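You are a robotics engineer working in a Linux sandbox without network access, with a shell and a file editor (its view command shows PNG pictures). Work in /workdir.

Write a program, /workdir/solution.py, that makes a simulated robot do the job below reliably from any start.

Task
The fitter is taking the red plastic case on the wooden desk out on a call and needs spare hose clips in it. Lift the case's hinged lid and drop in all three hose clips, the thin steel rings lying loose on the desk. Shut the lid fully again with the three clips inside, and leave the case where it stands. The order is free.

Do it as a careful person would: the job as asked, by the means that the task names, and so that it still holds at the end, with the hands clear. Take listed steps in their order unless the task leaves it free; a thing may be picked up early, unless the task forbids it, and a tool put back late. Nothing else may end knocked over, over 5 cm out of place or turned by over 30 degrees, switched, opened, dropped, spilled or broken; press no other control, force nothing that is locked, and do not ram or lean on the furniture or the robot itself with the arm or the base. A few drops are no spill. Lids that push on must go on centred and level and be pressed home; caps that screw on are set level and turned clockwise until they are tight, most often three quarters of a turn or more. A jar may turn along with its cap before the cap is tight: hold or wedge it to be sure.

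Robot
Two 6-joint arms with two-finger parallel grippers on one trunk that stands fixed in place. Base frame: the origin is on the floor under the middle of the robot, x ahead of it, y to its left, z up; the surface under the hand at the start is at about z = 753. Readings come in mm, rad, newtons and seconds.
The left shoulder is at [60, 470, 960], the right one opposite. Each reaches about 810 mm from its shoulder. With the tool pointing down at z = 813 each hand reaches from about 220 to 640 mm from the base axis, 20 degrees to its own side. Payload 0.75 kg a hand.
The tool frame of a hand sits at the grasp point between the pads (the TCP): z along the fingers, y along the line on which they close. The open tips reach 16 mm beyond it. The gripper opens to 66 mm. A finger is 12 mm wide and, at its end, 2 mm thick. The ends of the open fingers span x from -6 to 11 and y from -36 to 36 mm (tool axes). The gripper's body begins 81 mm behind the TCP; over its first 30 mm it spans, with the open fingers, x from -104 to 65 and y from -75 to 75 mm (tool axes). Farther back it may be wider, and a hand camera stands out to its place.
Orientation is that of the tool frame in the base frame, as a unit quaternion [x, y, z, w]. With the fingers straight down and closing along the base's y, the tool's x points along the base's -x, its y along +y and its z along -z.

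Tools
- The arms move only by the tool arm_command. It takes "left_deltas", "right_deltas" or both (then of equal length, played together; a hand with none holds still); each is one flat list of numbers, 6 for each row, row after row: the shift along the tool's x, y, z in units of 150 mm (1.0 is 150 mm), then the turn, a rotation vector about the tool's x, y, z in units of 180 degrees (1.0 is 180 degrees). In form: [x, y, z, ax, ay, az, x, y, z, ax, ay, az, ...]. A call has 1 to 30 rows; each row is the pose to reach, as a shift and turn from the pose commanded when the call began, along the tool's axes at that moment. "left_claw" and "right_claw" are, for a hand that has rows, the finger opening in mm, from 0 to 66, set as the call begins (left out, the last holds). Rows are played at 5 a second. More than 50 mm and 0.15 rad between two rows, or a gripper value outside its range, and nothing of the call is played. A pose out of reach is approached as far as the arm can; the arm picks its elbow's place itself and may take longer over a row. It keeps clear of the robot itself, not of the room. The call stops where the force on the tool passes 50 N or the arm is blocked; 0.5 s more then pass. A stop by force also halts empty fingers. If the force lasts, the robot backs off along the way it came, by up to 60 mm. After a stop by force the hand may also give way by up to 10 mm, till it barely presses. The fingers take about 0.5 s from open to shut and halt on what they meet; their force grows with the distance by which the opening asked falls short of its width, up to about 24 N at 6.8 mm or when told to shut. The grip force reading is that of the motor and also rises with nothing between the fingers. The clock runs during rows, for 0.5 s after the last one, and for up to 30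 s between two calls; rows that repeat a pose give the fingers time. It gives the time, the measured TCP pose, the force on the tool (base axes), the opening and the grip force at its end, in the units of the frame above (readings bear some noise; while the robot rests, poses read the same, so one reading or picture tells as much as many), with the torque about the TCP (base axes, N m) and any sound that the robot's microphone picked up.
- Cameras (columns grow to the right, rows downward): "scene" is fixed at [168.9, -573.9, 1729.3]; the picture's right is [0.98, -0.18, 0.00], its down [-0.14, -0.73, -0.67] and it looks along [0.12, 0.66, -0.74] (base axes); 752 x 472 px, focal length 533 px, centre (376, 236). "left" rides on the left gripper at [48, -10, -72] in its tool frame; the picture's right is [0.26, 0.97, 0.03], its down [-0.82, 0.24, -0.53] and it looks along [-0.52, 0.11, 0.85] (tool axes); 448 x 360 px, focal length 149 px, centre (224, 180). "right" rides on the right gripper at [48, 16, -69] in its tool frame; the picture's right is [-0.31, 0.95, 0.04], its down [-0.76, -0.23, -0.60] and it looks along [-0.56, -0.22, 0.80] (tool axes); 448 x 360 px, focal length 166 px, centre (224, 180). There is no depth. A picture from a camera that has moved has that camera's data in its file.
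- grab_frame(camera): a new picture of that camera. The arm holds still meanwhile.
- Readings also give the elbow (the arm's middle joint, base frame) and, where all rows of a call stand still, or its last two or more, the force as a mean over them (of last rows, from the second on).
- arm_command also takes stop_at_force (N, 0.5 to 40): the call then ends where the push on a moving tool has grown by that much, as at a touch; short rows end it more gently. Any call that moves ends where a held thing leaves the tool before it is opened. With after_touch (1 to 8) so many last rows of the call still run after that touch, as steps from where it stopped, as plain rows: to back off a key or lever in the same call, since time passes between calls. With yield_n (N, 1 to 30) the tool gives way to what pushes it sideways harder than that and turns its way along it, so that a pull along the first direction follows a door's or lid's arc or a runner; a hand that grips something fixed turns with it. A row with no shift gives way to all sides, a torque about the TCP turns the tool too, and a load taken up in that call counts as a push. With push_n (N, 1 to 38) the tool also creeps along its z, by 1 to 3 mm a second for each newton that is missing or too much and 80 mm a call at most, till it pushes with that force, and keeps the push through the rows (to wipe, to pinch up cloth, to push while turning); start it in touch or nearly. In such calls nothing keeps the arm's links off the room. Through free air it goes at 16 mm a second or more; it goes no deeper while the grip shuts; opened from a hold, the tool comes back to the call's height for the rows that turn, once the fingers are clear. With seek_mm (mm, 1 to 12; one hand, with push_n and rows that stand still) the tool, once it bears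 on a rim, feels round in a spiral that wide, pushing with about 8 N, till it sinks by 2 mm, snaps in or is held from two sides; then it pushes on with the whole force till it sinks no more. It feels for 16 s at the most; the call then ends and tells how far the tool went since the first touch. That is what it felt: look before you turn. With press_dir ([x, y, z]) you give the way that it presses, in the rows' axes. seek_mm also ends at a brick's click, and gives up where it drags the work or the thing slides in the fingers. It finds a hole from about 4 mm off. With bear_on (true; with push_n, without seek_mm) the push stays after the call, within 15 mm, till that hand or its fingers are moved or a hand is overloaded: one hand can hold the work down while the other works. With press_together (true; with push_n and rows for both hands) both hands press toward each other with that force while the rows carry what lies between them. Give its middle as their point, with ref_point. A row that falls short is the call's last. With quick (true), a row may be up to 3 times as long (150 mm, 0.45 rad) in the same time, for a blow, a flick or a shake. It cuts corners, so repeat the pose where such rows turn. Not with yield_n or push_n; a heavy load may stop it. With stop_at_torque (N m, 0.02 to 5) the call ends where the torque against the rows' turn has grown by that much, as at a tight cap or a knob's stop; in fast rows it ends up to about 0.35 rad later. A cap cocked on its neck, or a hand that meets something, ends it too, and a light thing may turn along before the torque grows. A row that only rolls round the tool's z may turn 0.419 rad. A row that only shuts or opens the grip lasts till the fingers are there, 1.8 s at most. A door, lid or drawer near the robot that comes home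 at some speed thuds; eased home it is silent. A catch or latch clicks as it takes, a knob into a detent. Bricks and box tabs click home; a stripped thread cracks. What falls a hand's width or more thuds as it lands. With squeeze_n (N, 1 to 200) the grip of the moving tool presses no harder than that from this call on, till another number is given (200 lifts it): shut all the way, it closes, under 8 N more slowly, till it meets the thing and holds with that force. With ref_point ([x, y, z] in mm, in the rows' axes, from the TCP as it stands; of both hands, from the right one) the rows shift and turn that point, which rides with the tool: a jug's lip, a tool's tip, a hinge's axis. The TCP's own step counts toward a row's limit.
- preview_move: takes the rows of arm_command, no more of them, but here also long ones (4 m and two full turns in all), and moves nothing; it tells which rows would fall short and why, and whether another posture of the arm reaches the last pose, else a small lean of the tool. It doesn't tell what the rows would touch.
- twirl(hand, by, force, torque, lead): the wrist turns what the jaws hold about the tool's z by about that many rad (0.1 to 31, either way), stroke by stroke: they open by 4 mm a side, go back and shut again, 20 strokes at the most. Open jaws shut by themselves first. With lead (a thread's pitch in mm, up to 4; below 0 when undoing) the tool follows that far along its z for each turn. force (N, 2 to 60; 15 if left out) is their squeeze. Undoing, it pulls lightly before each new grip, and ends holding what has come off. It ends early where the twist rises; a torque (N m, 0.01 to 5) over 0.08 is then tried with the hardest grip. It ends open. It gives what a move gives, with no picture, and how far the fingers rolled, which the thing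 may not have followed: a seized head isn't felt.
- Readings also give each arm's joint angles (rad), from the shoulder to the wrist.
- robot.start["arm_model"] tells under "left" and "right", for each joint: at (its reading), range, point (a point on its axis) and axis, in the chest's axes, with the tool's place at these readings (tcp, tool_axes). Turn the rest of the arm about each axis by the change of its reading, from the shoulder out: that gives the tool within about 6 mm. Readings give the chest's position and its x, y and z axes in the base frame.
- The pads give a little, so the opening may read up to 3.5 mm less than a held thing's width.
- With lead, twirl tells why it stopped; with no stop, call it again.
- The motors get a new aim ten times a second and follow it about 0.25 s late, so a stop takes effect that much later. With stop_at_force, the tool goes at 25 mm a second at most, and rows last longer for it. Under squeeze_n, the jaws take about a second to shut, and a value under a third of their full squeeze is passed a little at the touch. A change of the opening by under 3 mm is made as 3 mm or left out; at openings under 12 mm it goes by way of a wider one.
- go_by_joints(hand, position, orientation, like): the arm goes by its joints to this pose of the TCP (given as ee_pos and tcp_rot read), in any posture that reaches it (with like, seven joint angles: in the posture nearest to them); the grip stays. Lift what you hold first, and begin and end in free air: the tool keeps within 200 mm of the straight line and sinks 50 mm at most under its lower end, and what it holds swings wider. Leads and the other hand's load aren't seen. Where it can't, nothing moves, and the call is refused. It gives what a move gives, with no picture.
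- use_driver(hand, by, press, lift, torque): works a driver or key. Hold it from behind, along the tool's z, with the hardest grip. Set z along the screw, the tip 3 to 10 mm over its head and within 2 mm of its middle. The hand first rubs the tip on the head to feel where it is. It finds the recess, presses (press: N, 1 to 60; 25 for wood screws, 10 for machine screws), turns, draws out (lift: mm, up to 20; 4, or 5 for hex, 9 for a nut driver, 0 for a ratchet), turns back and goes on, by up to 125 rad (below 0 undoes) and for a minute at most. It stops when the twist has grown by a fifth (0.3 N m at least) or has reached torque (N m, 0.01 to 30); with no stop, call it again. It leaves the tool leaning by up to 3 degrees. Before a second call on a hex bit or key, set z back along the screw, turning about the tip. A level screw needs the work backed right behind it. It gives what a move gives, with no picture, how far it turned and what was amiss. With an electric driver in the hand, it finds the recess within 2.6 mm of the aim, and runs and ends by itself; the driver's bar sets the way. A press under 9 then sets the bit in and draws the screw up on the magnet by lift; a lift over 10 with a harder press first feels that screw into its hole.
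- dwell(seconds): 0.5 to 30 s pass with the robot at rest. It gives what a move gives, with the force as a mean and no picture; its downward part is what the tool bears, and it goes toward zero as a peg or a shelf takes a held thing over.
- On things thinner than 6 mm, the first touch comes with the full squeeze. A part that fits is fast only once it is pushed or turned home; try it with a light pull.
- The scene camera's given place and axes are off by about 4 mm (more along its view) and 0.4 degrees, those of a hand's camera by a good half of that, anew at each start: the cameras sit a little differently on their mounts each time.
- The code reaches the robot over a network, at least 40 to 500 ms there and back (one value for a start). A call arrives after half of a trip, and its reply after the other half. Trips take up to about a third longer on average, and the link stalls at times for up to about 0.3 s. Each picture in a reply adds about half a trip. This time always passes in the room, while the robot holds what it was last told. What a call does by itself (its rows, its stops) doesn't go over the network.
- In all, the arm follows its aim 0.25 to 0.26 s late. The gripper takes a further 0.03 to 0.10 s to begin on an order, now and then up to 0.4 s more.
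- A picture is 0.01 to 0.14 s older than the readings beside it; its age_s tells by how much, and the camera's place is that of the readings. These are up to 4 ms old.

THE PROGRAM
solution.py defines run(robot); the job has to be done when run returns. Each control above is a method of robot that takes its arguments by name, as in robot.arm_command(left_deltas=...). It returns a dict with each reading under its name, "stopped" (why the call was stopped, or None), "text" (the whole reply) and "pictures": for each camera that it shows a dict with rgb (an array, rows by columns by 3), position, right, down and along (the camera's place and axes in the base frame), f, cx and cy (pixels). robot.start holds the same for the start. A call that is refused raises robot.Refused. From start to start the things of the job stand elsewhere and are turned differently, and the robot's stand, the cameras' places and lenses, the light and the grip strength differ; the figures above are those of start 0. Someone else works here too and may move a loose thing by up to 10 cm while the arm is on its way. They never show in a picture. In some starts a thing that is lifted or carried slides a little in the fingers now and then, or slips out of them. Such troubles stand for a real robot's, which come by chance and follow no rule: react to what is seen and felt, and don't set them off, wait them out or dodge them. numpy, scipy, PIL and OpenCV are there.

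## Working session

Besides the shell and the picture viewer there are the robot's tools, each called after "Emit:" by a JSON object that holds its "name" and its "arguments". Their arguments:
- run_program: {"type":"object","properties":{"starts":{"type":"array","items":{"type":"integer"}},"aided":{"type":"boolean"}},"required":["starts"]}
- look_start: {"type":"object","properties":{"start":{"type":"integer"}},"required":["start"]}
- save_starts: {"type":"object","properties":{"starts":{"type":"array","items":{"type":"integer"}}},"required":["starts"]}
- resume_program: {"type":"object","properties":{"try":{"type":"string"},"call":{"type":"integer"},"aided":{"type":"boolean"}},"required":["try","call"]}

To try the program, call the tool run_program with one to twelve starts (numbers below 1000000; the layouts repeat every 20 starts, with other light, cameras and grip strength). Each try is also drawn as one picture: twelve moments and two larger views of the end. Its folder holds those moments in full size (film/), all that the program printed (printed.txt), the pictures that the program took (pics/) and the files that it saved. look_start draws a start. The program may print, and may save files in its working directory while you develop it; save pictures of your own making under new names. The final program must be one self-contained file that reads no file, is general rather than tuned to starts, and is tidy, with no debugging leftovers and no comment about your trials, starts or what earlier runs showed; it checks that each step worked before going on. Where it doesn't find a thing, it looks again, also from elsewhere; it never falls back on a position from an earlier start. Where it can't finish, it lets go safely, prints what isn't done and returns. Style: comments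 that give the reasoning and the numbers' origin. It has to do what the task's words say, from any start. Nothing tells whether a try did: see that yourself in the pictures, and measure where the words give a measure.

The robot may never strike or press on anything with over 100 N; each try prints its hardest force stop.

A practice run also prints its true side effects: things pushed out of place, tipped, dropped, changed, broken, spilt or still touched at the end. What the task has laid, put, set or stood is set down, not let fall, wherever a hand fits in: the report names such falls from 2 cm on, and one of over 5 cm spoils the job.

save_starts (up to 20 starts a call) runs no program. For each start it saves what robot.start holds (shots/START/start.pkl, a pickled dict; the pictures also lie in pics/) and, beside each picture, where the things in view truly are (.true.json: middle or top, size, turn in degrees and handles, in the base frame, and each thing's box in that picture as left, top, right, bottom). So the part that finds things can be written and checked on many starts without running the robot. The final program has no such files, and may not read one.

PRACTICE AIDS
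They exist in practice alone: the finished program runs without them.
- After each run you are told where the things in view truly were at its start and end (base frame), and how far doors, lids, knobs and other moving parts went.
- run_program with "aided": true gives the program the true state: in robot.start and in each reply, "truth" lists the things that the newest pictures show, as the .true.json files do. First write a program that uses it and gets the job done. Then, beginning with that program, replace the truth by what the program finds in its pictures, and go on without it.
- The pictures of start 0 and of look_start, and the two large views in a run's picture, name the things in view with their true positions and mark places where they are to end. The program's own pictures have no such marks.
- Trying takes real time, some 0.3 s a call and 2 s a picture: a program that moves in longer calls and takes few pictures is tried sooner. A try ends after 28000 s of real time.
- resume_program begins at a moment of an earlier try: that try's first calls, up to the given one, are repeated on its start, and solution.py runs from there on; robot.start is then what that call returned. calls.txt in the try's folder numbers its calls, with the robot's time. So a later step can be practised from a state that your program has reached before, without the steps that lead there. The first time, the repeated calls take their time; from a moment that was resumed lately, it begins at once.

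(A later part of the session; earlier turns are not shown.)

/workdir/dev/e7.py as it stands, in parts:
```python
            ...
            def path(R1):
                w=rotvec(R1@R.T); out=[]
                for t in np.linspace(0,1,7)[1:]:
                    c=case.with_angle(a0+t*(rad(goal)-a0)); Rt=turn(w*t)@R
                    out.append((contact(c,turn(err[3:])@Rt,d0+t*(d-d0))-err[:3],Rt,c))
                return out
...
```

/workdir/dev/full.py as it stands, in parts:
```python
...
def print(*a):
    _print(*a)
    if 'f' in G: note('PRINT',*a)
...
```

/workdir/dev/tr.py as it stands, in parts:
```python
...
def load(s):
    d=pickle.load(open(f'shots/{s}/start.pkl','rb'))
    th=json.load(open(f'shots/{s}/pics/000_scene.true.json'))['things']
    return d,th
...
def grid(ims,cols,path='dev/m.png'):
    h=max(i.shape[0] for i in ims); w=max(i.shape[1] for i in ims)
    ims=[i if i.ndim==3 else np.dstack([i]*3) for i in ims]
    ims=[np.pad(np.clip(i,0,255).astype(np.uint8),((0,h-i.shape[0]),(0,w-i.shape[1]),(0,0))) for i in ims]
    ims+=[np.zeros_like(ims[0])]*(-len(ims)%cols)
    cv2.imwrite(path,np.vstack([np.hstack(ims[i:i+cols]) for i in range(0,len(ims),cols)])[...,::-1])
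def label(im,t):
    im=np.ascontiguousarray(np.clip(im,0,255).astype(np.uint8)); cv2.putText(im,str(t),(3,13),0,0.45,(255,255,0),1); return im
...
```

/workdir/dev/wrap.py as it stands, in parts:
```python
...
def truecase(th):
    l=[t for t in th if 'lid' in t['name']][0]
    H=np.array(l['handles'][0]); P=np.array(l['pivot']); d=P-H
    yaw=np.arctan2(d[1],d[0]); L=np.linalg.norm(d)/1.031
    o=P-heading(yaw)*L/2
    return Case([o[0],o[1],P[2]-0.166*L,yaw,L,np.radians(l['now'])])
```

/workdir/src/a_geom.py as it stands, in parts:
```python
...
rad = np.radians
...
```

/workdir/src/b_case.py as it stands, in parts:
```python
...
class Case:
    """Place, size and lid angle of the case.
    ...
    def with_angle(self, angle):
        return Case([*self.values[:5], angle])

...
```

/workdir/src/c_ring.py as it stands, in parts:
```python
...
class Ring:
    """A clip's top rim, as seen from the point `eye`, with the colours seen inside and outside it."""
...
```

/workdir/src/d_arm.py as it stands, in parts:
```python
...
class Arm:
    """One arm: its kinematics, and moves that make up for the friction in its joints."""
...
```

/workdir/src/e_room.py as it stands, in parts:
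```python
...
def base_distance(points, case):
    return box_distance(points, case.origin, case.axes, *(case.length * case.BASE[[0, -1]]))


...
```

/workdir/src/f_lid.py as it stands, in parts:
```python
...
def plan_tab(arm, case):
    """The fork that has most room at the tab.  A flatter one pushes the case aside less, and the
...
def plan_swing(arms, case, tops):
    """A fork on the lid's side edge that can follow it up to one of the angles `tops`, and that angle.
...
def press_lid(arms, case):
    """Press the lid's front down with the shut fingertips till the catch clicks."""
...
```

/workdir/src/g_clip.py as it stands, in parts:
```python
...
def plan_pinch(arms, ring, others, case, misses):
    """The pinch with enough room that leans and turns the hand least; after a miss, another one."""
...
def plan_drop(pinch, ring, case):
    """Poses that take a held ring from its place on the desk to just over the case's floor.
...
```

Emit:
{"name": "run_program", "arguments": {"starts": [300,301,302,303,304,305,306,307,308,309]}}

```text
start 300: the program ran to its end; ended at 225 s after 127 calls; force stops 0; side effects: none; picture: runs/033_start300/film.png
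truly, at the start (base frame, mm): tool case lid middle [507.0, 86.0, 850.0], turned to 5.9 degrees (shut 0.0, open 60.0); hose clip middle [343.0, -202.0, 758.0], turned 27.0 degrees; hose clip middle [545.0, 357.0, 758.0], turned -6.0 degrees; hose clip middle [392.0, -144.0, 758.0], turned -22.0 degrees
truly, at the end (base frame, mm): tool case lid middle [504.0, 85.0, 832.0], turned to -0.0 degrees (shut 0.0, open 60.0); hose clip middle [459.0, 1.0, 764.0], turned 154.0 degrees; hose clip middle [447.0, 101.0, 764.0], turned -47.0 degrees
truly, parts that move: tool case lid turns from 0 (shut) to 60 (open) degrees: 5.9 at the start, -0 to 53.7 on the way, -0 at the end; middle pedestal top drawer slides from 0 (shut) to 400 (open) mm: 0 at the start, 0 to 0 on the way, 0 at the end
   >> 118 heard: click
The clips are in the case and its lid is shut.

start 301: the program ran to its end; ended at 270 s after 153 calls; force stops 0; side effects: none; picture: runs/033_start301/film.png
truly, at the start (base frame, mm): tool case lid middle [557.0, -49.0, 827.0], turned to -0.0 degrees (shut 0.0, open 60.0); hose clip middle [356.0, -373.0, 752.0], turned -177.0 degrees; hose clip middle [426.0, 232.0, 752.0], turned -13.0 degrees; hose clip middle [519.0, -263.0, 752.0], turned -112.0 degrees
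truly, at the end (base frame, mm): tool case lid middle [559.0, -45.0, 827.0], turned to -0.0 degrees (shut 0.0, open 60.0); hose clip middle [496.0, -116.0, 758.0], turned -19.0 degrees; red tool case top [560.0, -45.0, 752.0], turned -95.0 degrees; hose clip middle [504.0, -15.0, 758.0], turned -124.0 degrees; hose clip middle [498.0, -65.0, 758.0], turned 161.0 degrees
truly, parts that move: tool case lid turns from 0 (shut) to 60 (open) degrees: -0 at the start, -0 to 53.5 on the way, -0 at the end; middle pedestal top drawer slides from 0 (shut) to 400 (open) mm: 0 at the start, 0 to 0 on the way, 0 at the end; far pedestal top drawer slides from 0 (shut) to 400 (open) mm: 20 at the start, 20 to 20 on the way, 20 at the end
   >> 144 heard: click
The clips are in the case and its lid is shut.

start 302: the program ran to its end; ended at 261 s after 150 calls; force stops 0; side effects: none; picture: runs/033_start302/film.png
truly, at the start (base frame, mm): tool case lid middle [490.0, -46.0, 824.0], turned to -0.0 degrees (shut 0.0, open 60.0); hose clip middle [302.0, -221.0, 750.0], turned 46.0 degrees; hose clip middle [519.0, 290.0, 750.0], turned 109.0 degrees; hose clip middle [346.0, -393.0, 750.0], turned 71.0 degrees
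truly, at the end (base frame, mm): tool case lid middle [491.0, -40.0, 824.0], turned to -0.0 degrees (shut 0.0, open 60.0); hose clip middle [426.0, -114.0, 755.0], turned 159.0 degrees; red tool case top [492.0, -40.0, 749.0], turned -97.0 degrees; hose clip middle [438.0, -10.0, 755.0], turned -20.0 degrees; hose clip middle [434.0, -62.0, 755.0], turned -31.0 degrees
truly, parts that move: tool case lid turns from 0 (shut) to 60 (open) degrees: -0 at the start, -0 to 51.6 on the way, -0 at the end; middle pedestal top drawer slides from 0 (shut) to 400 (open) mm: 0 at the start, 0 to 0 on the way, 0 at the end; far pedestal top drawer slides from 0 (shut) to 400 (open) mm: 20 at the start, 20 to 20 on the way, 20 at the end
   >> 141 heard: click
The clips are in the case and its lid is shut.

start 303: the program ran to its end; ended at 263 s after 138 calls; force stops 0; side effects: none; picture: runs/033_start303/film.png
truly, at the start (base frame, mm): tool case lid middle [502.0, 48.0, 854.0], turned to 8.4 degrees (shut 0.0, open 60.0); hose clip middle [445.0, -268.0, 762.0], turned -126.0 degrees; hose clip middle [541.0, 296.0, 762.0], turned -157.0 degrees; hose clip middle [603.0, -181.0, 762.0], turned -22.0 degrees
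truly, at the end (base frame, mm): tool case lid middle [501.0, 46.0, 830.0], turned to 0.0 degrees (shut 0.0, open 60.0); hose clip middle [449.0, 72.0, 766.0], turned 148.0 degrees; supplier card middle [582.0, 472.0, 756.0], turned -37.0 degrees
truly, parts that move: tool case lid turns from 0 (shut) to 60 (open) degrees: 8.4 at the start, 0 to 54.7 on the way, 0 at the end; middle pedestal top drawer slides from 0 (shut) to 400 (open) mm: 0 at the start, 0 to 0 on the way, 0 at the end
   >> 129 heard: click
The clips are in the case and its lid is shut.

start 304: the program ran to its end; ended at 283 s after 132 calls; force stops 0; side effects: none; picture: runs/033_start304/film.png
truly, at the start (base frame, mm): tool case lid middle [534.0, 82.0, 844.0], turned to 10.6 degrees (shut 0.0, open 60.0); hose clip middle [416.0, -200.0, 748.0], turned 49.0 degrees; red tool case top [528.0, 82.0, 748.0], turned -86.0 degrees; hose clip middle [490.0, 330.0, 748.0], turned 114.0 degrees; hose clip middle [568.0, -126.0, 748.0], turned -105.0 degrees
truly, at the end (base frame, mm): tool case lid middle [528.0, 82.0, 815.0], turned to -0.0 degrees (shut 0.0, open 60.0); hose clip middle [481.0, 108.0, 753.0], turned 50.0 degrees; small mug middle [663.0, 464.0, 785.0], turned -62.0 degrees
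truly, parts that move: tool case lid turns from 0 (shut) to 60 (open) degrees: 10.6 at the start, -0 to 52.2 on the way, -0 at the end; far pedestal top drawer slides from 0 (shut) to 400 (open) mm: 20 at the start, 20 to 20 on the way, 20 at the end
   >> 123 heard: click
The clips are in the case and its lid is shut.

start 305: the program ran to its end; ended at 293 s after 168 calls; force stops 0; side effects: none; picture: runs/033_start305/film.png
truly, at the start (base frame, mm): tool case lid middle [550.0, 103.0, 819.0], turned to -0.0 degrees (shut 0.0, open 60.0); hose clip middle [385.0, -115.0, 746.0], turned 148.0 degrees; hose clip middle [374.0, 427.0, 746.0], turned 162.0 degrees; hose clip middle [639.0, -259.0, 746.0], turned -57.0 degrees
truly, at the end (base frame, mm): tool case lid middle [555.0, 95.0, 819.0], turned to -0.0 degrees (shut 0.0, open 60.0); hose clip middle [498.0, 118.0, 751.0], turned 93.0 degrees; supplier card middle [567.0, 569.0, 741.0], turned 30.0 degrees
truly, parts that move: tool case lid turns from 0 (shut) to 60 (open) degrees: -0 at the start, -0 to 52.9 on the way, -0 at the end; far pedestal top drawer slides from 0 (shut) to 400 (open) mm: 20 at the start, 20 to 20 on the way, 20 at the end; far pedestal middle drawer slides from 0 (shut) to 400 (open) mm: 48.6 at the start, 48.6 to 48.6 on the way, 48.6 at the end; middle pedestal top drawer slides from 0 (shut) to 400 (open) mm: 0 at the start, 0 to 0 on the way, 0 at the end
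   >> 159 heard: click
The clips are in the case and its lid is shut.

start 306: the program ran to its end; ended at 289 s after 160 calls; force stops 0; side effects: none; picture: runs/033_start306/film.png
truly, at the start (base frame, mm): tool case lid middle [466.0, 40.0, 829.0], turned to -0.0 degrees (shut 0.0, open 60.0); hose clip middle [383.0, -311.0, 755.0], turned 157.0 degrees; hose clip middle [320.0, 237.0, 755.0], turned 25.0 degrees; hose clip middle [517.0, -170.0, 755.0], turned 106.0 degrees
truly, at the end (base frame, mm): tool case lid middle [469.0, 34.0, 829.0], turned to -0.0 degrees (shut 0.0, open 60.0); hose clip middle [411.0, 57.0, 760.0], turned -1.0 degrees
truly, parts that move: tool case lid turns from 0 (shut) to 60 (open) degrees: -0 at the start, -0 to 55.3 on the way, -0 at the end; far pedestal top drawer slides from 0 (shut) to 400 (open) mm: 20 at the start, 20 to 20 on the way, 20 at the end
   >> 151 heard: click
The clips are in the case and its lid is shut.

start 307: the program ran to its end; ended at 277 s after 157 calls; force stops 0; side effects: none; picture: runs/033_start307/film.png
truly, at the start (base frame, mm): tool case lid middle [494.0, 46.0, 831.0], turned to -0.0 degrees (shut 0.0, open 60.0); hose clip middle [417.0, -229.0, 756.0], turned 68.0 degrees; hose clip middle [496.0, 212.0, 756.0], turned 104.0 degrees; hose clip middle [495.0, -169.0, 756.0], turned -32.0 degrees
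truly, at the end (base frame, mm): tool case lid middle [496.0, 39.0, 831.0], turned to -0.0 degrees (shut 0.0, open 60.0)
truly, parts that move: tool case lid turns from 0 (shut) to 60 (open) degrees: -0 at the start, -0 to 54.5 on the way, -0 at the end; far pedestal top drawer slides from 0 (shut) to 400 (open) mm: 20 at the start, 20 to 20 on the way, 20 at the end
   >> 148 heard: click
The clips are in the case and its lid is shut.

start 308: the program ran to its end; ended at 283 s after 156 calls; force stops 0; side effects: none; picture: runs/033_start308/film.png
truly, at the start (base frame, mm): tool case lid middle [497.0, 40.0, 823.0], turned to -0.0 degrees (shut 0.0, open 60.0); hose clip middle [420.0, -188.0, 757.0], turned 125.0 degrees; hose clip middle [527.0, 189.0, 757.0], turned -84.0 degrees; hose clip middle [479.0, -320.0, 757.0], turned -121.0 degrees; threading die middle [406.0, 116.0, 763.0], turned -103.0 degrees
truly, at the end (base frame, mm): tool case lid middle [500.0, 44.0, 823.0], turned to -0.0 degrees (shut 0.0, open 60.0); hose clip middle [459.0, 79.0, 762.0], turned -17.0 degrees
truly, parts that move: tool case lid turns from 0 (shut) to 60 (open) degrees: -0 at the start, -0 to 54.6 on the way, -0 at the end
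   >> 147 heard: click
The clips are in the case and its lid is shut.

start 309: the program ran to its end; ended at 269 s after 151 calls; force stops 0; side effects: none; picture: runs/033_start309/film.png
truly, at the start (base frame, mm): tool case lid middle [526.0, 107.0, 823.0], turned to -0.0 degrees (shut 0.0, open 60.0); hose clip middle [479.0, -280.0, 750.0], turned 174.0 degrees; hose clip middle [431.0, 450.0, 750.0], turned -16.0 degrees; hose clip middle [541.0, -271.0, 750.0], turned -133.0 degrees
truly, at the end (base frame, mm): tool case lid middle [528.0, 103.0, 823.0], turned to -0.0 degrees (shut 0.0, open 60.0); hose clip middle [471.0, 122.0, 755.0], turned -121.0 degrees
truly, parts that move: tool case lid turns from 0 (shut) to 60 (open) degrees: -0 at the start, -0 to 53.2 on the way, -0 at the end; far pedestal top drawer slides from 0 (shut) to 400 (open) mm: 20 at the start, 20 to 20 on the way, 20 at the end; middle pedestal top drawer slides from 0 (shut) to 400 (open) mm: 42 at the start, 42 to 42 on the way, 42 at the end
   >> 142 heard: click
The clips are in the case and its lid is shut.
```

```bash
cd /workdir; ls runs/033_start300 runs/033_start300/pics | tr '\n' ' '; sed -n '95,112p' runs/033_start300/calls.txt | cut -c1-160; for s in 300 305 309; do grep -E "dies|pick|ring " runs/033_start$s/notes.txt | cut -c1-130; done
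```

```text
runs/033_start300: calls.txt film film.png log.pkl notes.txt pics printed.txt solution.py  runs/033_start300/pics: 000_left.json 000_left.png 000_right.json 000_right.png 000_scene.json 000_scene.png 001_right.json 001_right.png 003_left.json 003_left.png 005_scene.json 005_scene.png 009_left.json 009_left.png 011_left.json 011_left.png 013_left.json 013_left.png 020_left.json 020_left.png 024_scene.json 024_scene.png 028_left.json 028_left.png 030_left.json 030_left.png 032_left.json 032_left.png 045_left.json 045_left.png 054_scene.json 054_scene.png 057_right.json 057_right.png 060_right.json 060_right.png 062_right.json 062_right.png 075_right.json 075_right.png 084_scene.json 084_scene.png 087_right.json 087_right.png 090_right.json 090_right.png 092_right.json 092_right.png 107_right.json 107_right.png 116_right.json 116_right.png 121_left.json 121_left.png 123_left.json 123_left.png 126_left.json 126_left.png 131_left.json 131_left.png 138_left.json 138_left.png 152_left.json 152_left.png 95 164.9 s grab_frame
96 167.2 s go_by_joints
97 170.9 s go_by_joints
98 171.9 s arm_command
99 172.0 s grab_frame
100 174.1 s arm_command
101 174.3 s grab_frame
102 176.0 s arm_command
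103 176.1 s grab_frame
104 178.8 s arm_command
105 185.4 s arm_command
106 186.2 s arm_command
107 186.4 s grab_frame
108 190.8 s arm_command
109 192.8 s arm_command
110 195.7 s go_by_joints
111 197.5 s go_by_joints
112 198.5 s arm_command
27 ring [541.  362.  763.5] [-3.2 -6.2  2.6] r20.6/20.7 sc0.94 tilt [ 1.5 -1.1  0.5]
35 pick off [ 0.  -0.8 -1.7] open 2.5
37 dies 0.79 [-2.   7.2 -2.7] [-0.1 -2.1 -4. ]
51 ring [ 340.9 -201.8  763.2] [  2.  -12.    2.4] r15.5/16.3 sc0.91 tilt [ 2.   1.2 -0.2]
58 pick off [-1.6  0.7 -2.8] open 2.9
61 dies 0.91 [-2.6  9.9 -3.1] [-0.5 -0.  -1.6]
75 ring [ 388.2 -141.7  763.7] [  1.2 -11.1   2.8] r25.6/25.6 sc0.88 tilt [ 1.9  1.7 -0.3]
84 pick off [-2.2  0.7 -2. ] open 11.2
87 dies 0.80 [-3.3 11.7 -4. ] [ 0.   0.3 -2.1]
96 dies 0.91 [ 0.  12.1 -1.8] [-0.1  1.2 -1.9]
54 ring [ 387.  -113.5  752.5] [-6.1  7.5 -8.8] r14.2/15.4 sc0.90 tilt [-1.2  0.4  0.2]
64 pick off [-3.   0.4 -0.4] open 3.1
67 dies 0.91 [ 4.8 -3.1  4.1] [-2.3 -1.8  2.6]
87 ring [376.1 429.8 751.1] [ 14.5  11.5 -10.2] r19.3/18.2 sc0.94 tilt [ 2.3 -2.3  0.1]
95 pick off [-2.6  1.3 -2.5] open 3.1
97 dies 0.88 [ 0.8 -4.4  8.4] [-0.5 -3.1 -3.8]
120 ring [ 639.5 -255.8  751.6] [13.2 -6.2 -9.7] r23.9/22.7 sc0.87 tilt [-0.7  0.4 -0.2]
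128 pick off [-0.7 -1.4 -7.3] open 3.1
130 dies 0.90 [ 2.5 -2.5  7.2] [-1.8 -1.5  2.8]
139 dies 0.91 [0.3 4.4 7.4] [-4.  -2.   1.6]
53 ring [ 545.3 -267.6  752.8] [ 0.2 -3.  -8.5] r24.3/23.9 sc0.91 tilt [-2.4 -0.6  0. ]
61 pick off [-1.5 -0.  -3.7] open 2.9
64 dies 0.87 [-0.7  4.9 -1.3] [-2.  -1.9  0.3]
78 ring [ 484.5 -279.4  751.8] [ 0.2 -3.  -9.4] r14.7/14.5 sc0.88 tilt [-2.6 -0.7  0.1]
86 pick off [-3.5 -1.9 -5.6] open 2.2
89 dies 0.94 [4.6 3.5 1.6] [-1.7 -1.9  1.6]
103 ring [431.1 449.3 752.8] [ 1.9 -4.1 -8.4] r19.6/19.8 sc0.92 tilt [-3.3  0.4 -0. ]
110 pick off [-1.2 -1.6 -3.9] open 3.5
113 dies 0.91 [1.7 4.6 2.3] [-1.3  0.6  3.1]
122 dies 0.98 [4.  4.1 0.5] [-2.  -1.7  1.1]
```

```bash
cd /workdir; cat > dev/ver.py <<'E'
# the picture taken to count the clips, and the last picture, of each try of a run
import sys,glob; sys.path.insert(0,'dev')
from tr import *
ims=[]
k=int(sys.argv[2]) if len(sys.argv)>2 else 7
for d in sorted(glob.glob(f'runs/{sys.argv[1]}_start*')):
    p=sorted(glob.glob(d+'/pics/*.png'))
    im=cv2.imread(p[-k])[:,:,::-1]
    if k>1: im=cv2.resize(im[40:230,110:340],None,fx=2,fy=2,interpolation=cv2.INTER_CUBIC)
    ims.append(label(im.copy(),d[5:]+' '+p[-k].split('/')[-1]))
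grid(ims,4,'dev/m2.png')
E
python dev/ver.py 033
```

```text
(no output)
```

View /workdir/dev/m2.png

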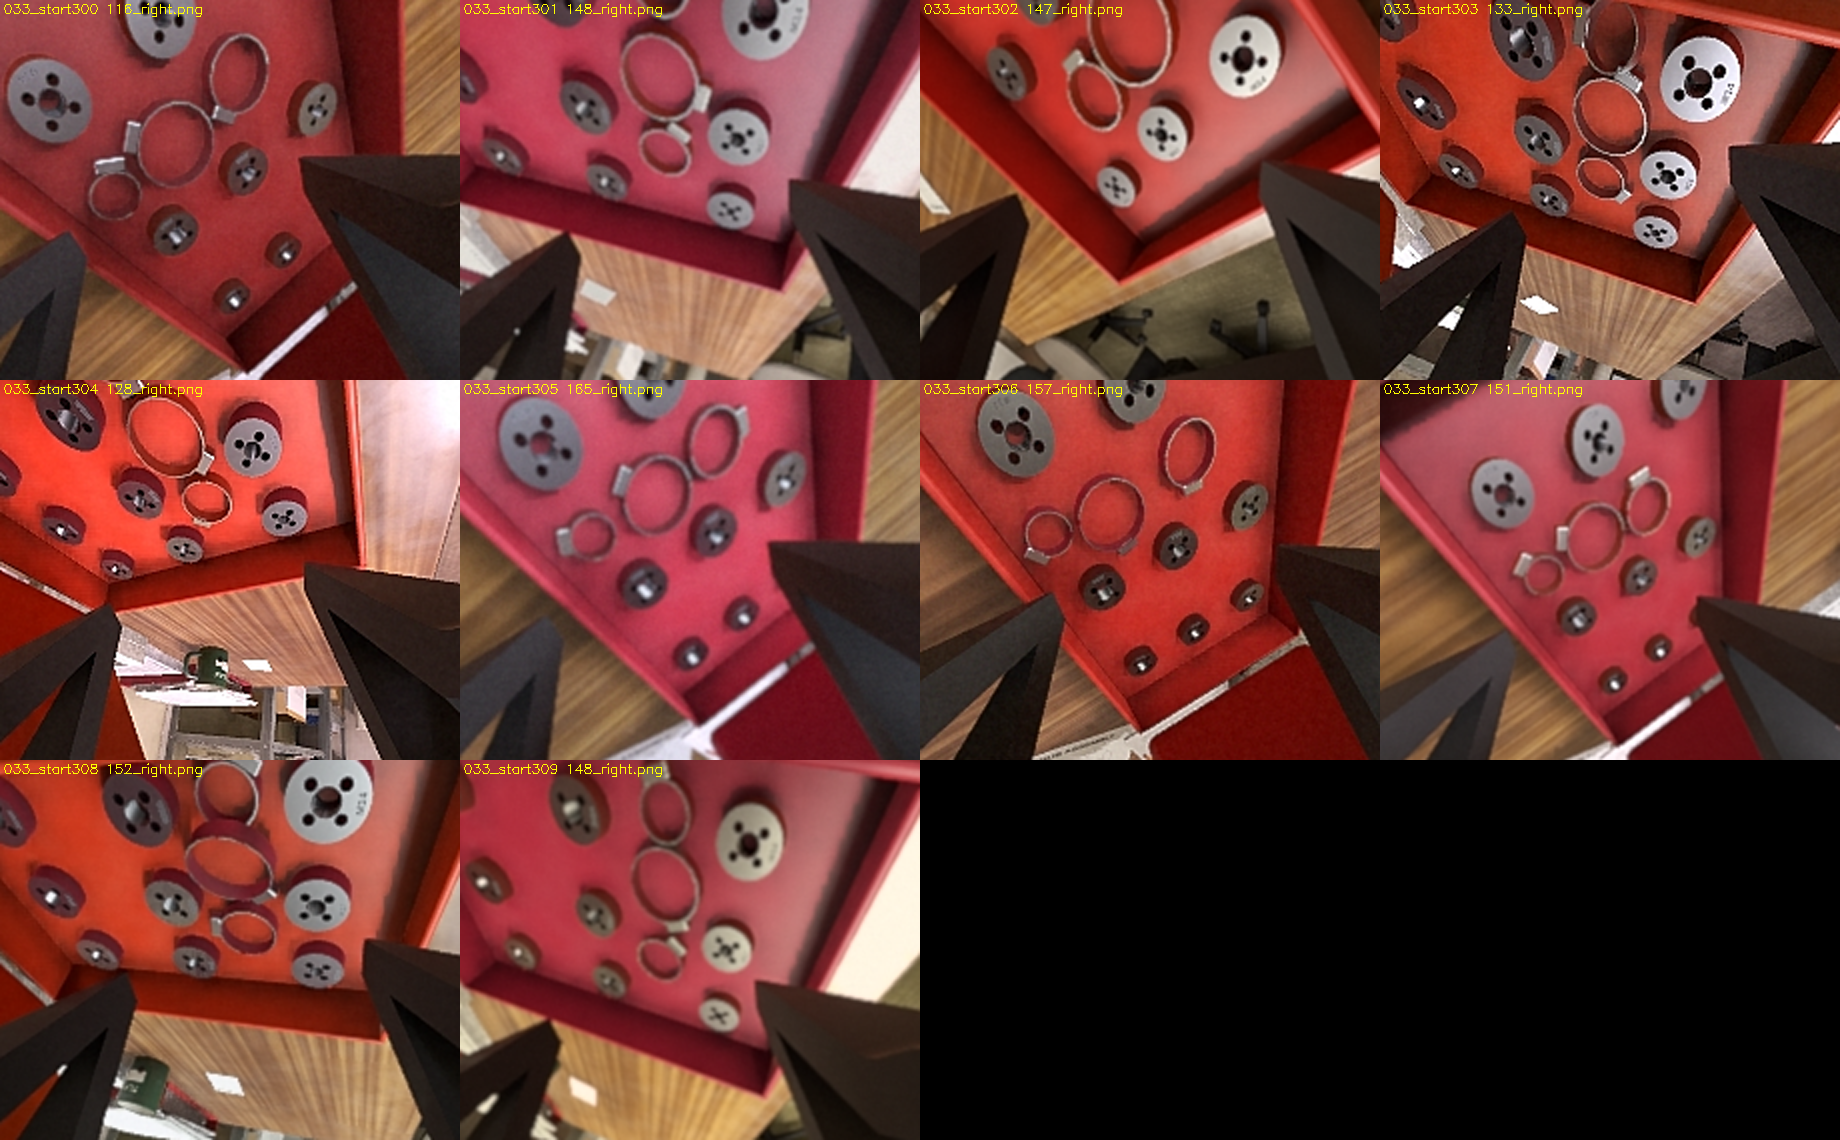

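Emit:
{"name": "run_program", "arguments": {"starts": [310,311,312,313,314,315,316,317,318,319]}}

```text
start 310: the program ran to its end; ended at 238 s after 128 calls; force stops 0; side effects: none; picture: runs/034_start310/film.png
truly, at the start (base frame, mm): tool case lid middle [511.0, 36.0, 850.0], turned to 9.3 degrees (shut 0.0, open 60.0); hose clip middle [431.0, -133.0, 755.0], turned -142.0 degrees; hose clip middle [471.0, 399.0, 755.0], turned -175.0 degrees; hose clip middle [550.0, -305.0, 755.0], turned 171.0 degrees
truly, at the end (base frame, mm): tool case lid middle [506.0, 36.0, 823.0], turned to -0.0 degrees (shut 0.0, open 60.0); hose clip middle [447.0, 52.0, 765.0], turned 85.0 degrees
truly, parts that move: tool case lid turns from 0 (shut) to 60 (open) degrees: 9.3 at the start, -0 to 53.9 on the way, -0 at the end; middle pedestal top drawer slides from 0 (shut) to 400 (open) mm: 0 at the start, 0 to 0 on the way, 0 at the end; far pedestal top drawer slides from 0 (shut) to 400 (open) mm: 20 at the start, 20 to 20 on the way, 20 at the end
   >> 119 heard: click
The clips are in the case and its lid is shut.

start 311: the program ran to its end; ended at 314 s after 175 calls; force stops 0; side effects: none; picture: runs/034_start311/film.png
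truly, at the start (base frame, mm): tool case lid middle [507.0, 9.0, 826.0], turned to -0.0 degrees (shut 0.0, open 60.0); hose clip middle [369.0, -218.0, 759.0], turned 95.0 degrees; hose clip middle [583.0, 338.0, 759.0], turned -25.0 degrees; hose clip middle [405.0, -281.0, 759.0], turned -171.0 degrees
truly, at the end (base frame, mm): tool case lid middle [509.0, 8.0, 826.0], turned to -0.0 degrees (shut 0.0, open 60.0); hose clip middle [464.0, -64.0, 764.0], turned 136.0 degrees; hose clip middle [456.0, 33.0, 768.0], turned -113.0 degrees
truly, parts that move: tool case lid turns from 0 (shut) to 60 (open) degrees: -0 at the start, -0 to 52.4 on the way, -0 at the end
   >> 166 heard: click
The clips are in the case and its lid is shut.

start 312: the program ran to its end; ended at 239 s after 132 calls; force stops 0; side effects: none; picture: runs/034_start312/film.png
truly, at the start (base frame, mm): tool case lid middle [510.0, 36.0, 843.0], turned to 7.3 degrees (shut 0.0, open 60.0); hose clip middle [359.0, -161.0, 756.0], turned -8.0 degrees; hose clip middle [396.0, 242.0, 756.0], turned 22.0 degrees; hose clip middle [445.0, -167.0, 756.0], turned -44.0 degrees
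truly, at the end (base frame, mm): tool case lid middle [509.0, 34.0, 823.0], turned to -0.0 degrees (shut 0.0, open 60.0)
truly, parts that move: tool case lid turns from 0 (shut) to 60 (open) degrees: 7.3 at the start, -0 to 58.5 on the way, -0 at the end
   >> 123 heard: click
The clips are in the case and its lid is shut.

start 313: the program ran to its end; ended at 296 s after 161 calls; force stops 0; side effects: none; picture: runs/034_start313/film.png
truly, at the start (base frame, mm): tool case lid middle [494.0, 125.0, 821.0], turned to -0.0 degrees (shut 0.0, open 60.0); hose clip middle [462.0, -239.0, 756.0], turned -71.0 degrees; hose clip middle [426.0, 437.0, 756.0], turned 74.0 degrees; hose clip middle [462.0, -136.0, 756.0], turned 177.0 degrees; threading die middle [396.0, 188.0, 762.0], turned -96.0 degrees
truly, at the end (base frame, mm): tool case lid middle [498.0, 122.0, 821.0], turned to -0.0 degrees (shut 0.0, open 60.0); hose clip middle [447.0, 143.0, 761.0], turned -41.0 degrees
truly, parts that move: tool case lid turns from 0 (shut) to 60 (open) degrees: -0 at the start, -0 to 53.5 on the way, -0 at the end; far pedestal top drawer slides from 0 (shut) to 400 (open) mm: 20 at the start, 20 to 20 on the way, 20 at the end; far pedestal middle drawer slides from 0 (shut) to 400 (open) mm: 40.7 at the start, 40.7 to 40.7 on the way, 40.7 at the end
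   >> 152 heard: click
The clips are in the case and its lid is shut.

start 314: the program ran to its end; ended at 295 s after 142 calls; force stops 0; side effects: none; picture: runs/034_start314/film.png
truly, at the start (base frame, mm): tool case lid middle [490.0, -12.0, 826.0], turned to -0.0 degrees (shut 0.0, open 60.0); hose clip middle [294.0, -339.0, 753.0], turned -88.0 degrees; hose clip middle [417.0, 299.0, 753.0], turned -12.0 degrees; hose clip middle [455.0, -204.0, 753.0], turned -61.0 degrees
truly, at the end (base frame, mm): tool case lid middle [490.0, -12.0, 826.0], turned to -0.0 degrees (shut 0.0, open 60.0); hose clip middle [420.0, -71.0, 758.0], turned 15.0 degrees; red tool case top [491.0, -12.0, 752.0], turned -102.0 degrees; hose clip middle [447.0, 20.0, 763.0], turned -76.0 degrees; hose clip middle [430.0, -26.0, 758.0], turned -132.0 degrees
truly, parts that move: tool case lid turns from 0 (shut) to 60 (open) degrees: -0 at the start, -0 to 51.8 on the way, -0 at the end; middle pedestal top drawer slides from 0 (shut) to 400 (open) mm: 60.7 at the start, 60.7 to 60.7 on the way, 60.7 at the end
   >> 133 heard: click
The clips are in the case and its lid is shut.

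start 315: the program ran to its end; ended at 266 s after 132 calls; force stops 0; side effects: none; picture: runs/034_start315/film.png
truly, at the start (base frame, mm): tool case lid middle [502.0, 69.0, 843.0], turned to 5.5 degrees (shut 0.0, open 60.0); hose clip middle [445.0, -244.0, 758.0], turned 152.0 degrees; hose clip middle [312.0, 347.0, 758.0], turned 82.0 degrees; hose clip middle [541.0, -327.0, 758.0], turned -92.0 degrees
truly, at the end (base frame, mm): tool case lid middle [508.0, 65.0, 827.0], turned to -0.0 degrees (shut 0.0, open 60.0); hose clip middle [458.0, 99.0, 763.0], turned 40.0 degrees
truly, parts that move: tool case lid turns from 0 (shut) to 60 (open) degrees: 5.5 at the start, -0 to 53 on the way, -0 at the end; far pedestal top drawer slides from 0 (shut) to 400 (open) mm: 20 at the start, 20 to 20 on the way, 20 at the end; middle pedestal top drawer slides from 0 (shut) to 400 (open) mm: 46.2 at the start, 46.2 to 46.2 on the way, 46.2 at the end
   >> 123 heard: click
The clips are in the case and its lid is shut.

start 316: the program ran to its end; ended at 277 s after 130 calls; force stops 0; side effects: none; picture: runs/034_start316/film.png
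truly, at the start (base frame, mm): tool case lid middle [621.0, -13.0, 850.0], turned to 4.7 degrees (shut 0.0, open 60.0); hose clip middle [532.0, -301.0, 764.0], turned 172.0 degrees; hose clip middle [576.0, 295.0, 764.0], turned -47.0 degrees; hose clip middle [612.0, -203.0, 764.0], turned -163.0 degrees
truly, at the end (base frame, mm): tool case lid middle [619.0, -12.0, 836.0], turned to -0.0 degrees (shut 0.0, open 60.0); hose clip middle [553.0, -81.0, 769.0], turned -79.0 degrees; red tool case top [620.0, -13.0, 763.0], turned -96.0 degrees; hose clip middle [570.0, 23.0, 775.0], turned 39.0 degrees; hose clip middle [564.0, -23.0, 769.0], turned 92.0 degrees
truly, parts that move: tool case lid turns from 0 (shut) to 60 (open) degrees: 4.7 at the start, -0 to 54.8 on the way, -0 at the end
   >> 121 heard: click
The clips are in the case and its lid is shut.

start 317: the program ran to its end; ended at 352 s after 179 calls; force stops 0; side effects: none; picture: runs/034_start317/film.png
truly, at the start (base frame, mm): tool case lid middle [541.0, 61.0, 829.0], turned to -0.0 degrees (shut 0.0, open 60.0); hose clip middle [518.0, -267.0, 761.0], turned 124.0 degrees; hose clip middle [412.0, 309.0, 761.0], turned 50.0 degrees; hose clip middle [386.0, -192.0, 761.0], turned -20.0 degrees
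truly, at the end (base frame, mm): tool case lid middle [541.0, 61.0, 829.0], turned to -0.0 degrees (shut 0.0, open 60.0); hose clip middle [492.0, 85.0, 766.0], turned -25.0 degrees
truly, parts that move: tool case lid turns from 0 (shut) to 60 (open) degrees: -0 at the start, -0 to 53.3 on the way, -0 at the end; far pedestal top drawer slides from 0 (shut) to 400 (open) mm: 20 at the start, 20 to 20 on the way, 20 at the end
   >> 170 heard: click
The clips are in the case and its lid is shut.

start 318: the program ran to its end; ended at 249 s after 126 calls; force stops 0; side effects: none; picture: runs/034_start318/film.png
truly, at the start (base frame, mm): tool case lid middle [564.0, 8.0, 850.0], turned to 6.5 degrees (shut 0.0, open 60.0); hose clip middle [418.0, -176.0, 764.0], turned 71.0 degrees; hose clip middle [488.0, 333.0, 764.0], turned 20.0 degrees; hose clip middle [549.0, -355.0, 764.0], turned -113.0 degrees
truly, at the end (base frame, mm): tool case lid middle [561.0, 8.0, 832.0], turned to -0.0 degrees (shut 0.0, open 60.0); hose clip middle [507.0, 29.0, 769.0], turned -65.0 degrees
truly, parts that move: tool case lid turns from 0 (shut) to 60 (open) degrees: 6.5 at the start, -0 to 55.2 on the way, -0 at the end; far pedestal top drawer slides from 0 (shut) to 400 (open) mm: 20 at the start, 20 to 20 on the way, 20 at the end; middle pedestal top drawer slides from 0 (shut) to 400 (open) mm: 0 at the start, 0 to 0 on the way, 0 at the end
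   >> 117 heard: click
The clips are in the case and its lid is shut.

start 319: the program ran to its end; ended at 237 s after 124 calls; force stops 0; side effects: none; picture: runs/034_start319/film.png
truly, at the start (base frame, mm): tool case lid middle [547.0, 14.0, 841.0], turned to 6.2 degrees (shut 0.0, open 60.0); hose clip middle [330.0, -344.0, 756.0], turned 10.0 degrees; hose clip middle [428.0, 221.0, 756.0], turned -77.0 degrees; hose clip middle [436.0, -213.0, 756.0], turned -176.0 degrees
truly, at the end (base frame, mm): tool case lid middle [546.0, 13.0, 823.0], turned to -0.0 degrees (shut 0.0, open 60.0); hose clip middle [494.0, 33.0, 761.0], turned -119.0 degrees
truly, parts that move: tool case lid turns from 0 (shut) to 60 (open) degrees: 6.2 at the start, -0 to 53.8 on the way, -0 at the end; far pedestal top drawer slides from 0 (shut) to 400 (open) mm: 20 at the start, 20 to 20 on the way, 20 at the end; middle pedestal top drawer slides from 0 (shut) to 400 (open) mm: 76 at the start, 76 to 76 on the way, 76 at the end
   >> 115 heard: click
The clips are in the case and its lid is shut.
```

```bash
cd /workdir; sed -i 's/im\[40:230,110:340\],None,fx=2,fy=2/im[0:200,100:340],None,fx=1.55,fy=1.55/; s/grid(ims,4/grid(ims,5/' dev/ver.py; python dev/ver.py 034
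```

```text
(no output)
```

View /workdir/dev/m2.png

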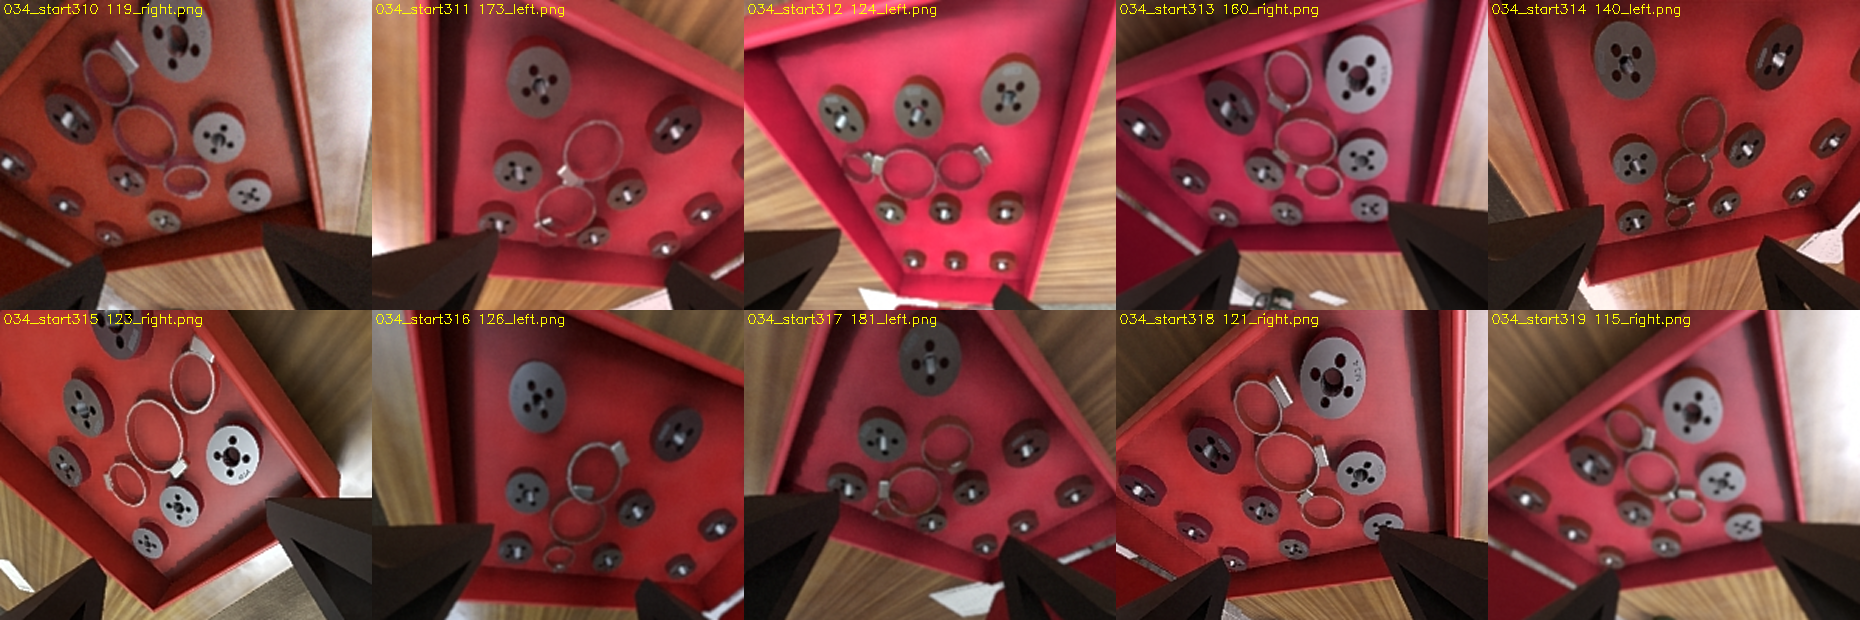

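```bash
cd /workdir; for f in p1 p2 p3; do echo "# $f"; cat dev/$f.py; done; head -30 dev/tr.py
```

```text
# p1
exec(open('/workdir/dev/lib.py').read())
import time
rng=np.random.default_rng(0)
for st in range(20):
    d,th=load(st); c=Case(truecase(th)).with_angle(rad(50)); arms=[Arm(None,d,n) for n in ('left','right')]
    rings=[Ring(None,np.array([*t['centre'][:2],c.desk+11]),min(t['size'][:2])/2-1,1,None) for t in th if 'clip' in t['name']]
    out=''
    for r in rings:
        oth=[o for o in rings if o is not r]; t0=time.time()
        try:
            p=plan_pinch(arms,r,oth,c,0); out+=' | %s (%3.0f,%4.0f) lean%2.0f room%3.0f'%(p.arm.name[0],*r.centre[:2],np.degrees(np.arccos(-p.R[2,2]*.99999)),p.room(r,oth,c))
            path=plan_drop(p,r,c); R=path[-1][1]
            out+=' drop lean%2.0f tilt%2.0f room%3.0f aside%3.0f %.1fs'%(np.degrees(np.arccos(-R[2,2]*.99999)),np.degrees(np.arccos((R@p.R.T)[2,2]*.99999)),path_room(p.arm,path,c),np.linalg.norm(path[1][0]-path[2][0]),time.time()-t0)
        except GiveUp as e: out+=' | '+str(e)
    print('%2d'%st,out)
    c=c.with_angle(0)
    for dx in (0,20,-20):
        c2=Case(c.values+[dx,0,0,0,0,0])
        try:
            e,top=plan_swing(arms,c2,rad([55,51,47])); t=plan_tab([a for a in arms if a is not e.arm][0],c2)
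            print('     ',e.arm.name[0],round(np.degrees(e.skew)),round(np.degrees(top)),end=' ')
            e=plan_swing(arms,c2,[top+rad(2)])[0]
        except GiveUp as x: print(x,end=' ')
    print()
# p2
exec(open('/workdir/dev/lib.py').read())
for st in range(20):
    d,th=load(st); c=Case(truecase(th)).with_angle(0); arms=[Arm(None,d,n) for n in ('left','right')]
    print(st,end=' ')
    for dx in (0,22,-22):
        c2=Case(c.values+[dx,0,0,0,0,0])
        try:
            e,top=plan_swing(arms,c2,rad([55,51,47])); t=plan_tab([a for a in arms if a is not e.arm][0],c2)
            print(' |',e.arm.name[0],round(np.degrees(e.skew)),e.flatten,round(np.degrees(top)),'tab',round(np.degrees(t.skew)),round(np.degrees(t.lean)),'%.0f'%t.room(c,t.at_tab(c,10)),end=' ')
            e=plan_swing(arms,c2,[top+rad(3)])[0]; print(e.arm.name[0],e.flatten,end='')
        except GiveUp as x: print(x,end=' ')
    print()
# p3
exec(open('/workdir/dev/lib.py').read())
from multiprocessing import Pool
def one(a):
    st,side,x,gap,r=a
    d,th=load(st); c=Case(truecase(th)).with_angle(rad(53)); arms=[Arm(None,d,n) for n in ('left','right')]
    cen=c.base([x,side*(c.HALF_WIDTH+(r+gap)/c.length),0]) if side else c.base([-.5-(r+gap)/c.length,x,0])
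    ring=Ring(None,cen+11*UP,r,1,None); out='%s (%3.0f,%4.0f)'%(a,*cen[:2])
    try:
        p=plan_pinch(arms,ring,[],c,0); out+=' %s lean%2.0f room%3.0f'%(p.arm.name[0],np.degrees(np.arccos(-p.R[2,2]*.99999)),p.room(ring,[],c))
        path=plan_drop(p,ring,c); R=path[-1][1]
        out+=' drop tilt%2.0f room%3.0f'%(np.degrees(np.arccos((R@p.R.T)[2,2]*.99999)),path_room(p.arm,path,c,.7))
    except GiveUp as e: out+=' '+str(e)
    return out
print('\n'.join(Pool(2).map(one,[(st,side,x,gap,r) for st in (6,5,16) for side,x in((1,-.3),(-1,-.3),(1,.1),(-1,.1),(0,0.1)) for gap,r in((3,15),(15,20))])))
import pickle,json,numpy as np,cv2
from scipy.spatial.transform import Rotation as Rot
np.set_printoptions(precision=2, suppress=True, linewidth=180)
def proj(p,X):
    d=np.asarray(X,float)-p['position']; z=d@p['along']
    return np.stack([p['cx']+p['f']*(d@p['right'])/z,p['cy']+p['f']*(d@p['down'])/z],-1)
def load(s):
    d=pickle.load(open(f'shots/{s}/start.pkl','rb'))
    th=json.load(open(f'shots/{s}/pics/000_scene.true.json'))['things']
    return d,th
def truecase(th):
    l=[t for t in th if 'lid' in t['name']][0]; c=[t for t in th if 'clip' in t['name']]
    H=np.array(l['handles'][0]); P=np.array(l['pivot']); d=P-H
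    yaw=np.arctan2(d[1],d[0]); L=np.linalg.norm(d)/1.031
    z0=P[2]-0.166*L
    fw=np.array([np.cos(yaw),np.sin(yaw),0]); o=P-fw*L/2
    return np.array([o[0],o[1],z0,yaw,L,np.radians(l['now'])])
def draw_case(case,view,k=2):
    im=cv2.resize(view.rgb.astype(np.uint8),None,fx=k,fy=k,interpolation=cv2.INTER_CUBIC)
    pts,ol,n=case.outline(view); px=view.project(case.place(pts,ol)); ok=view.shows(px)
    for p,o in zip(px,ok): cv2.circle(im,tuple(np.clip(((p+.5)*k),-1e4,1e4).astype(int)),1,(0,255,0) if o else (0,0,255),-1)
    return im
def grid(ims,cols,path='dev/m.png'):
    h=max(i.shape[0] for i in ims); w=max(i.shape[1] for i in ims)
    ims=[i if i.ndim==3 else np.dstack([i]*3) for i in ims]
    ims=[np.pad(np.clip(i,0,255).astype(np.uint8),((0,h-i.shape[0]),(0,w-i.shape[1]),(0,0))) for i in ims]
    ims+=[np.zeros_like(ims[0])]*(-len(ims)%cols)
    cv2.imwrite(path,np.vstack([np.hstack(ims[i:i+cols]) for i in range(0,len(ims),cols)])[...,::-1])
def label(im,t):
    im=np.ascontiguousarray(np.clip(im,0,255).astype(np.uint8)); cv2.putText(im,str(t),(3,13),0,0.45,(255,255,0),1); return im
```

```bash
cd /workdir; cat dev/lib.py; cat > dev/p4.py <<'E'
exec(open('/workdir/dev/lib.py').read())
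from multiprocessing import Pool
d,th=load(0)
class Stop(Exception): pass
def one(seed):
    g=np.random.default_rng(seed)
    c=Case([g.uniform(450,635),g.uniform(-70,140),g.uniform(740,760),rad(g.uniform(-15,12)),g.uniform(335,365),0])
    arms=[Arm(None,d,n) for n in ('right','left')]
    def jump(*a): raise Stop
    for a in arms: a.jump=jump
    out=''; top=rad(53)
    try:
        e,top=plan_swing(arms,c,rad([55,51,47])); t=plan_tab([a for a in arms if a is not e.arm][0],c)
        plan_swing(arms,c,[top]); 
        press_lid(arms,c)
    except Stop: pass
    except GiveUp as x: out+=' '+str(x)
    c=c.with_angle(top-rad(1.5))
    for side,r in((1,20),(-1,15),(-1,25)):
        cen=c.origin+[g.uniform(-210,90),side*g.uniform(165,390),11]
        if base_distance(cen[None],c)<r+15 or cen[0]<285: continue
        ring=Ring(None,cen,r,1,None)
        try: plan_drop(plan_pinch(arms,ring,[],c,0),ring,c)
        except GiveUp as x: out+=' %s %s'%(cen[:2].round(),x)
    return out and '%s'%(c.values*[1,1,1,57.3,1,57.3]).round()+out
r=Pool(2).map(one,range(200))
print(sum(map(bool,r))); print('\n'.join(sorted(x for x in r if x)))
E
time OMP_NUM_THREADS=1 python dev/p4.py; python - <<'E'
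exec(open('/workdir/dev/lib.py').read())
v=np.array([truecase(load(s)[1]) for s in range(20)])*[1,1,1,57.3,1,57.3]
for k in range(5): print(np.sort(v[:,k]).round())
E
```

```text
import sys
sys.path.insert(0,'/workdir/dev')
for f in __import__('glob').glob('/workdir/src/*.py').__class__(sorted(__import__('glob').glob('/workdir/src/*.py'))):
    exec(compile(open(f).read(),f,'exec'))
from tr import *
18
[586. 139. 740. -10. 351.  54.] [ 464. -146.] the inside of the case is out of reach [ 609. -191.] the inside of the case is out of reach
[596. 131. 757.  11. 341.  54.] [ 402. -182.] the inside of the case is out of reach [ 588. -228.] the inside of the case is out of reach
[599. 137. 754.   4. 337.  54.] [679. -78.] a clip is out of reach [494. -71.] the inside of the case is out of reach
[604. 113. 744.  -9. 350.  54.] [678. -67.] a clip is out of reach [ 541. -128.] the inside of the case is out of reach
[608. 116. 755. -14. 337.  54.] [ 633. -123.] the inside of the case is out of reach
[610. 110. 756.  -8. 337.  54.] [ 401. -260.] the inside of the case is out of reach [ 695. -120.] a clip is out of reach
[610. 112. 745.  -2. 349.  54.] [ 492. -265.] the inside of the case is out of reach [ 525. -272.] the inside of the case is out of reach
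[620. 105. 758.  -4. 338.  54.] [615. -63.] the inside of the case is out of reach
[620. 127. 759. -12. 357.  54.] [ 673. -126.] the inside of the case is out of reach [ 696. -135.] a clip is out of reach
[622. 127. 746.  -9. 351.  54.] [ 691. -137.] a clip is out of reach [675. -55.] a clip is out of reach
[625. 109. 741.  -7. 338.  54.] [ 428. -122.] the inside of the case is out of reach [533. -91.] the inside of the case is out of reach
[626. 120. 754. -13. 358.  54.] [ 525. -125.] the inside of the case is out of reach [ 579. -253.] the inside of the case is out of reach
[627.  84. 756. -11. 358.  54.] [ 710. -112.] a clip is out of reach
[627.  91. 743.   7. 360.  54.] [ 603. -239.] the inside of the case is out of reach
[629.  94. 752.   1. 357.  54.] [ 716. -104.] a clip is out of reach [ 677. -189.] the inside of the case is out of reach
[630.  97. 742.  -4. 353.  54.] [ 590. -196.] the inside of the case is out of reach
[633.  94. 753.  -0. 358.  54.] [ 448. -201.] the inside of the case is out of reach
[635. 110. 744.  11. 347.  54.] [ 516. -270.] the inside of the case is out of reach [ 468. -172.] the inside of the case is out of reach
[466. 490. 490. 494. 495. 497. 498. 500. 504. 506. 507. 507. 526. 528. 541. 544. 550. 558. 561. 619.]
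[-49. -46. -12. -12.   8.   9.  13.  35.  37.  40.  40.  46.  48.  61.  69.  82.  85. 103. 107. 125.]
[741. 743. 744. 745. 747. 747. 750. 750. 750. 751. 751. 751. 752. 753. 754. 754. 756. 756. 759. 759.]
[-18. -12.  -9.  -6.  -6.  -4.  -3.  -2.  -2.  -1.   1.   2.   2.   2.   3.   4.   5.   7.   7.   9.]
[318. 322. 323. 325. 326. 327. 329. 330. 332. 333. 334. 349. 350. 353. 355. 357. 358. 362. 363. 365.]
real	7m7.946s
user	13m51.570s
sys	0m0.207s
```

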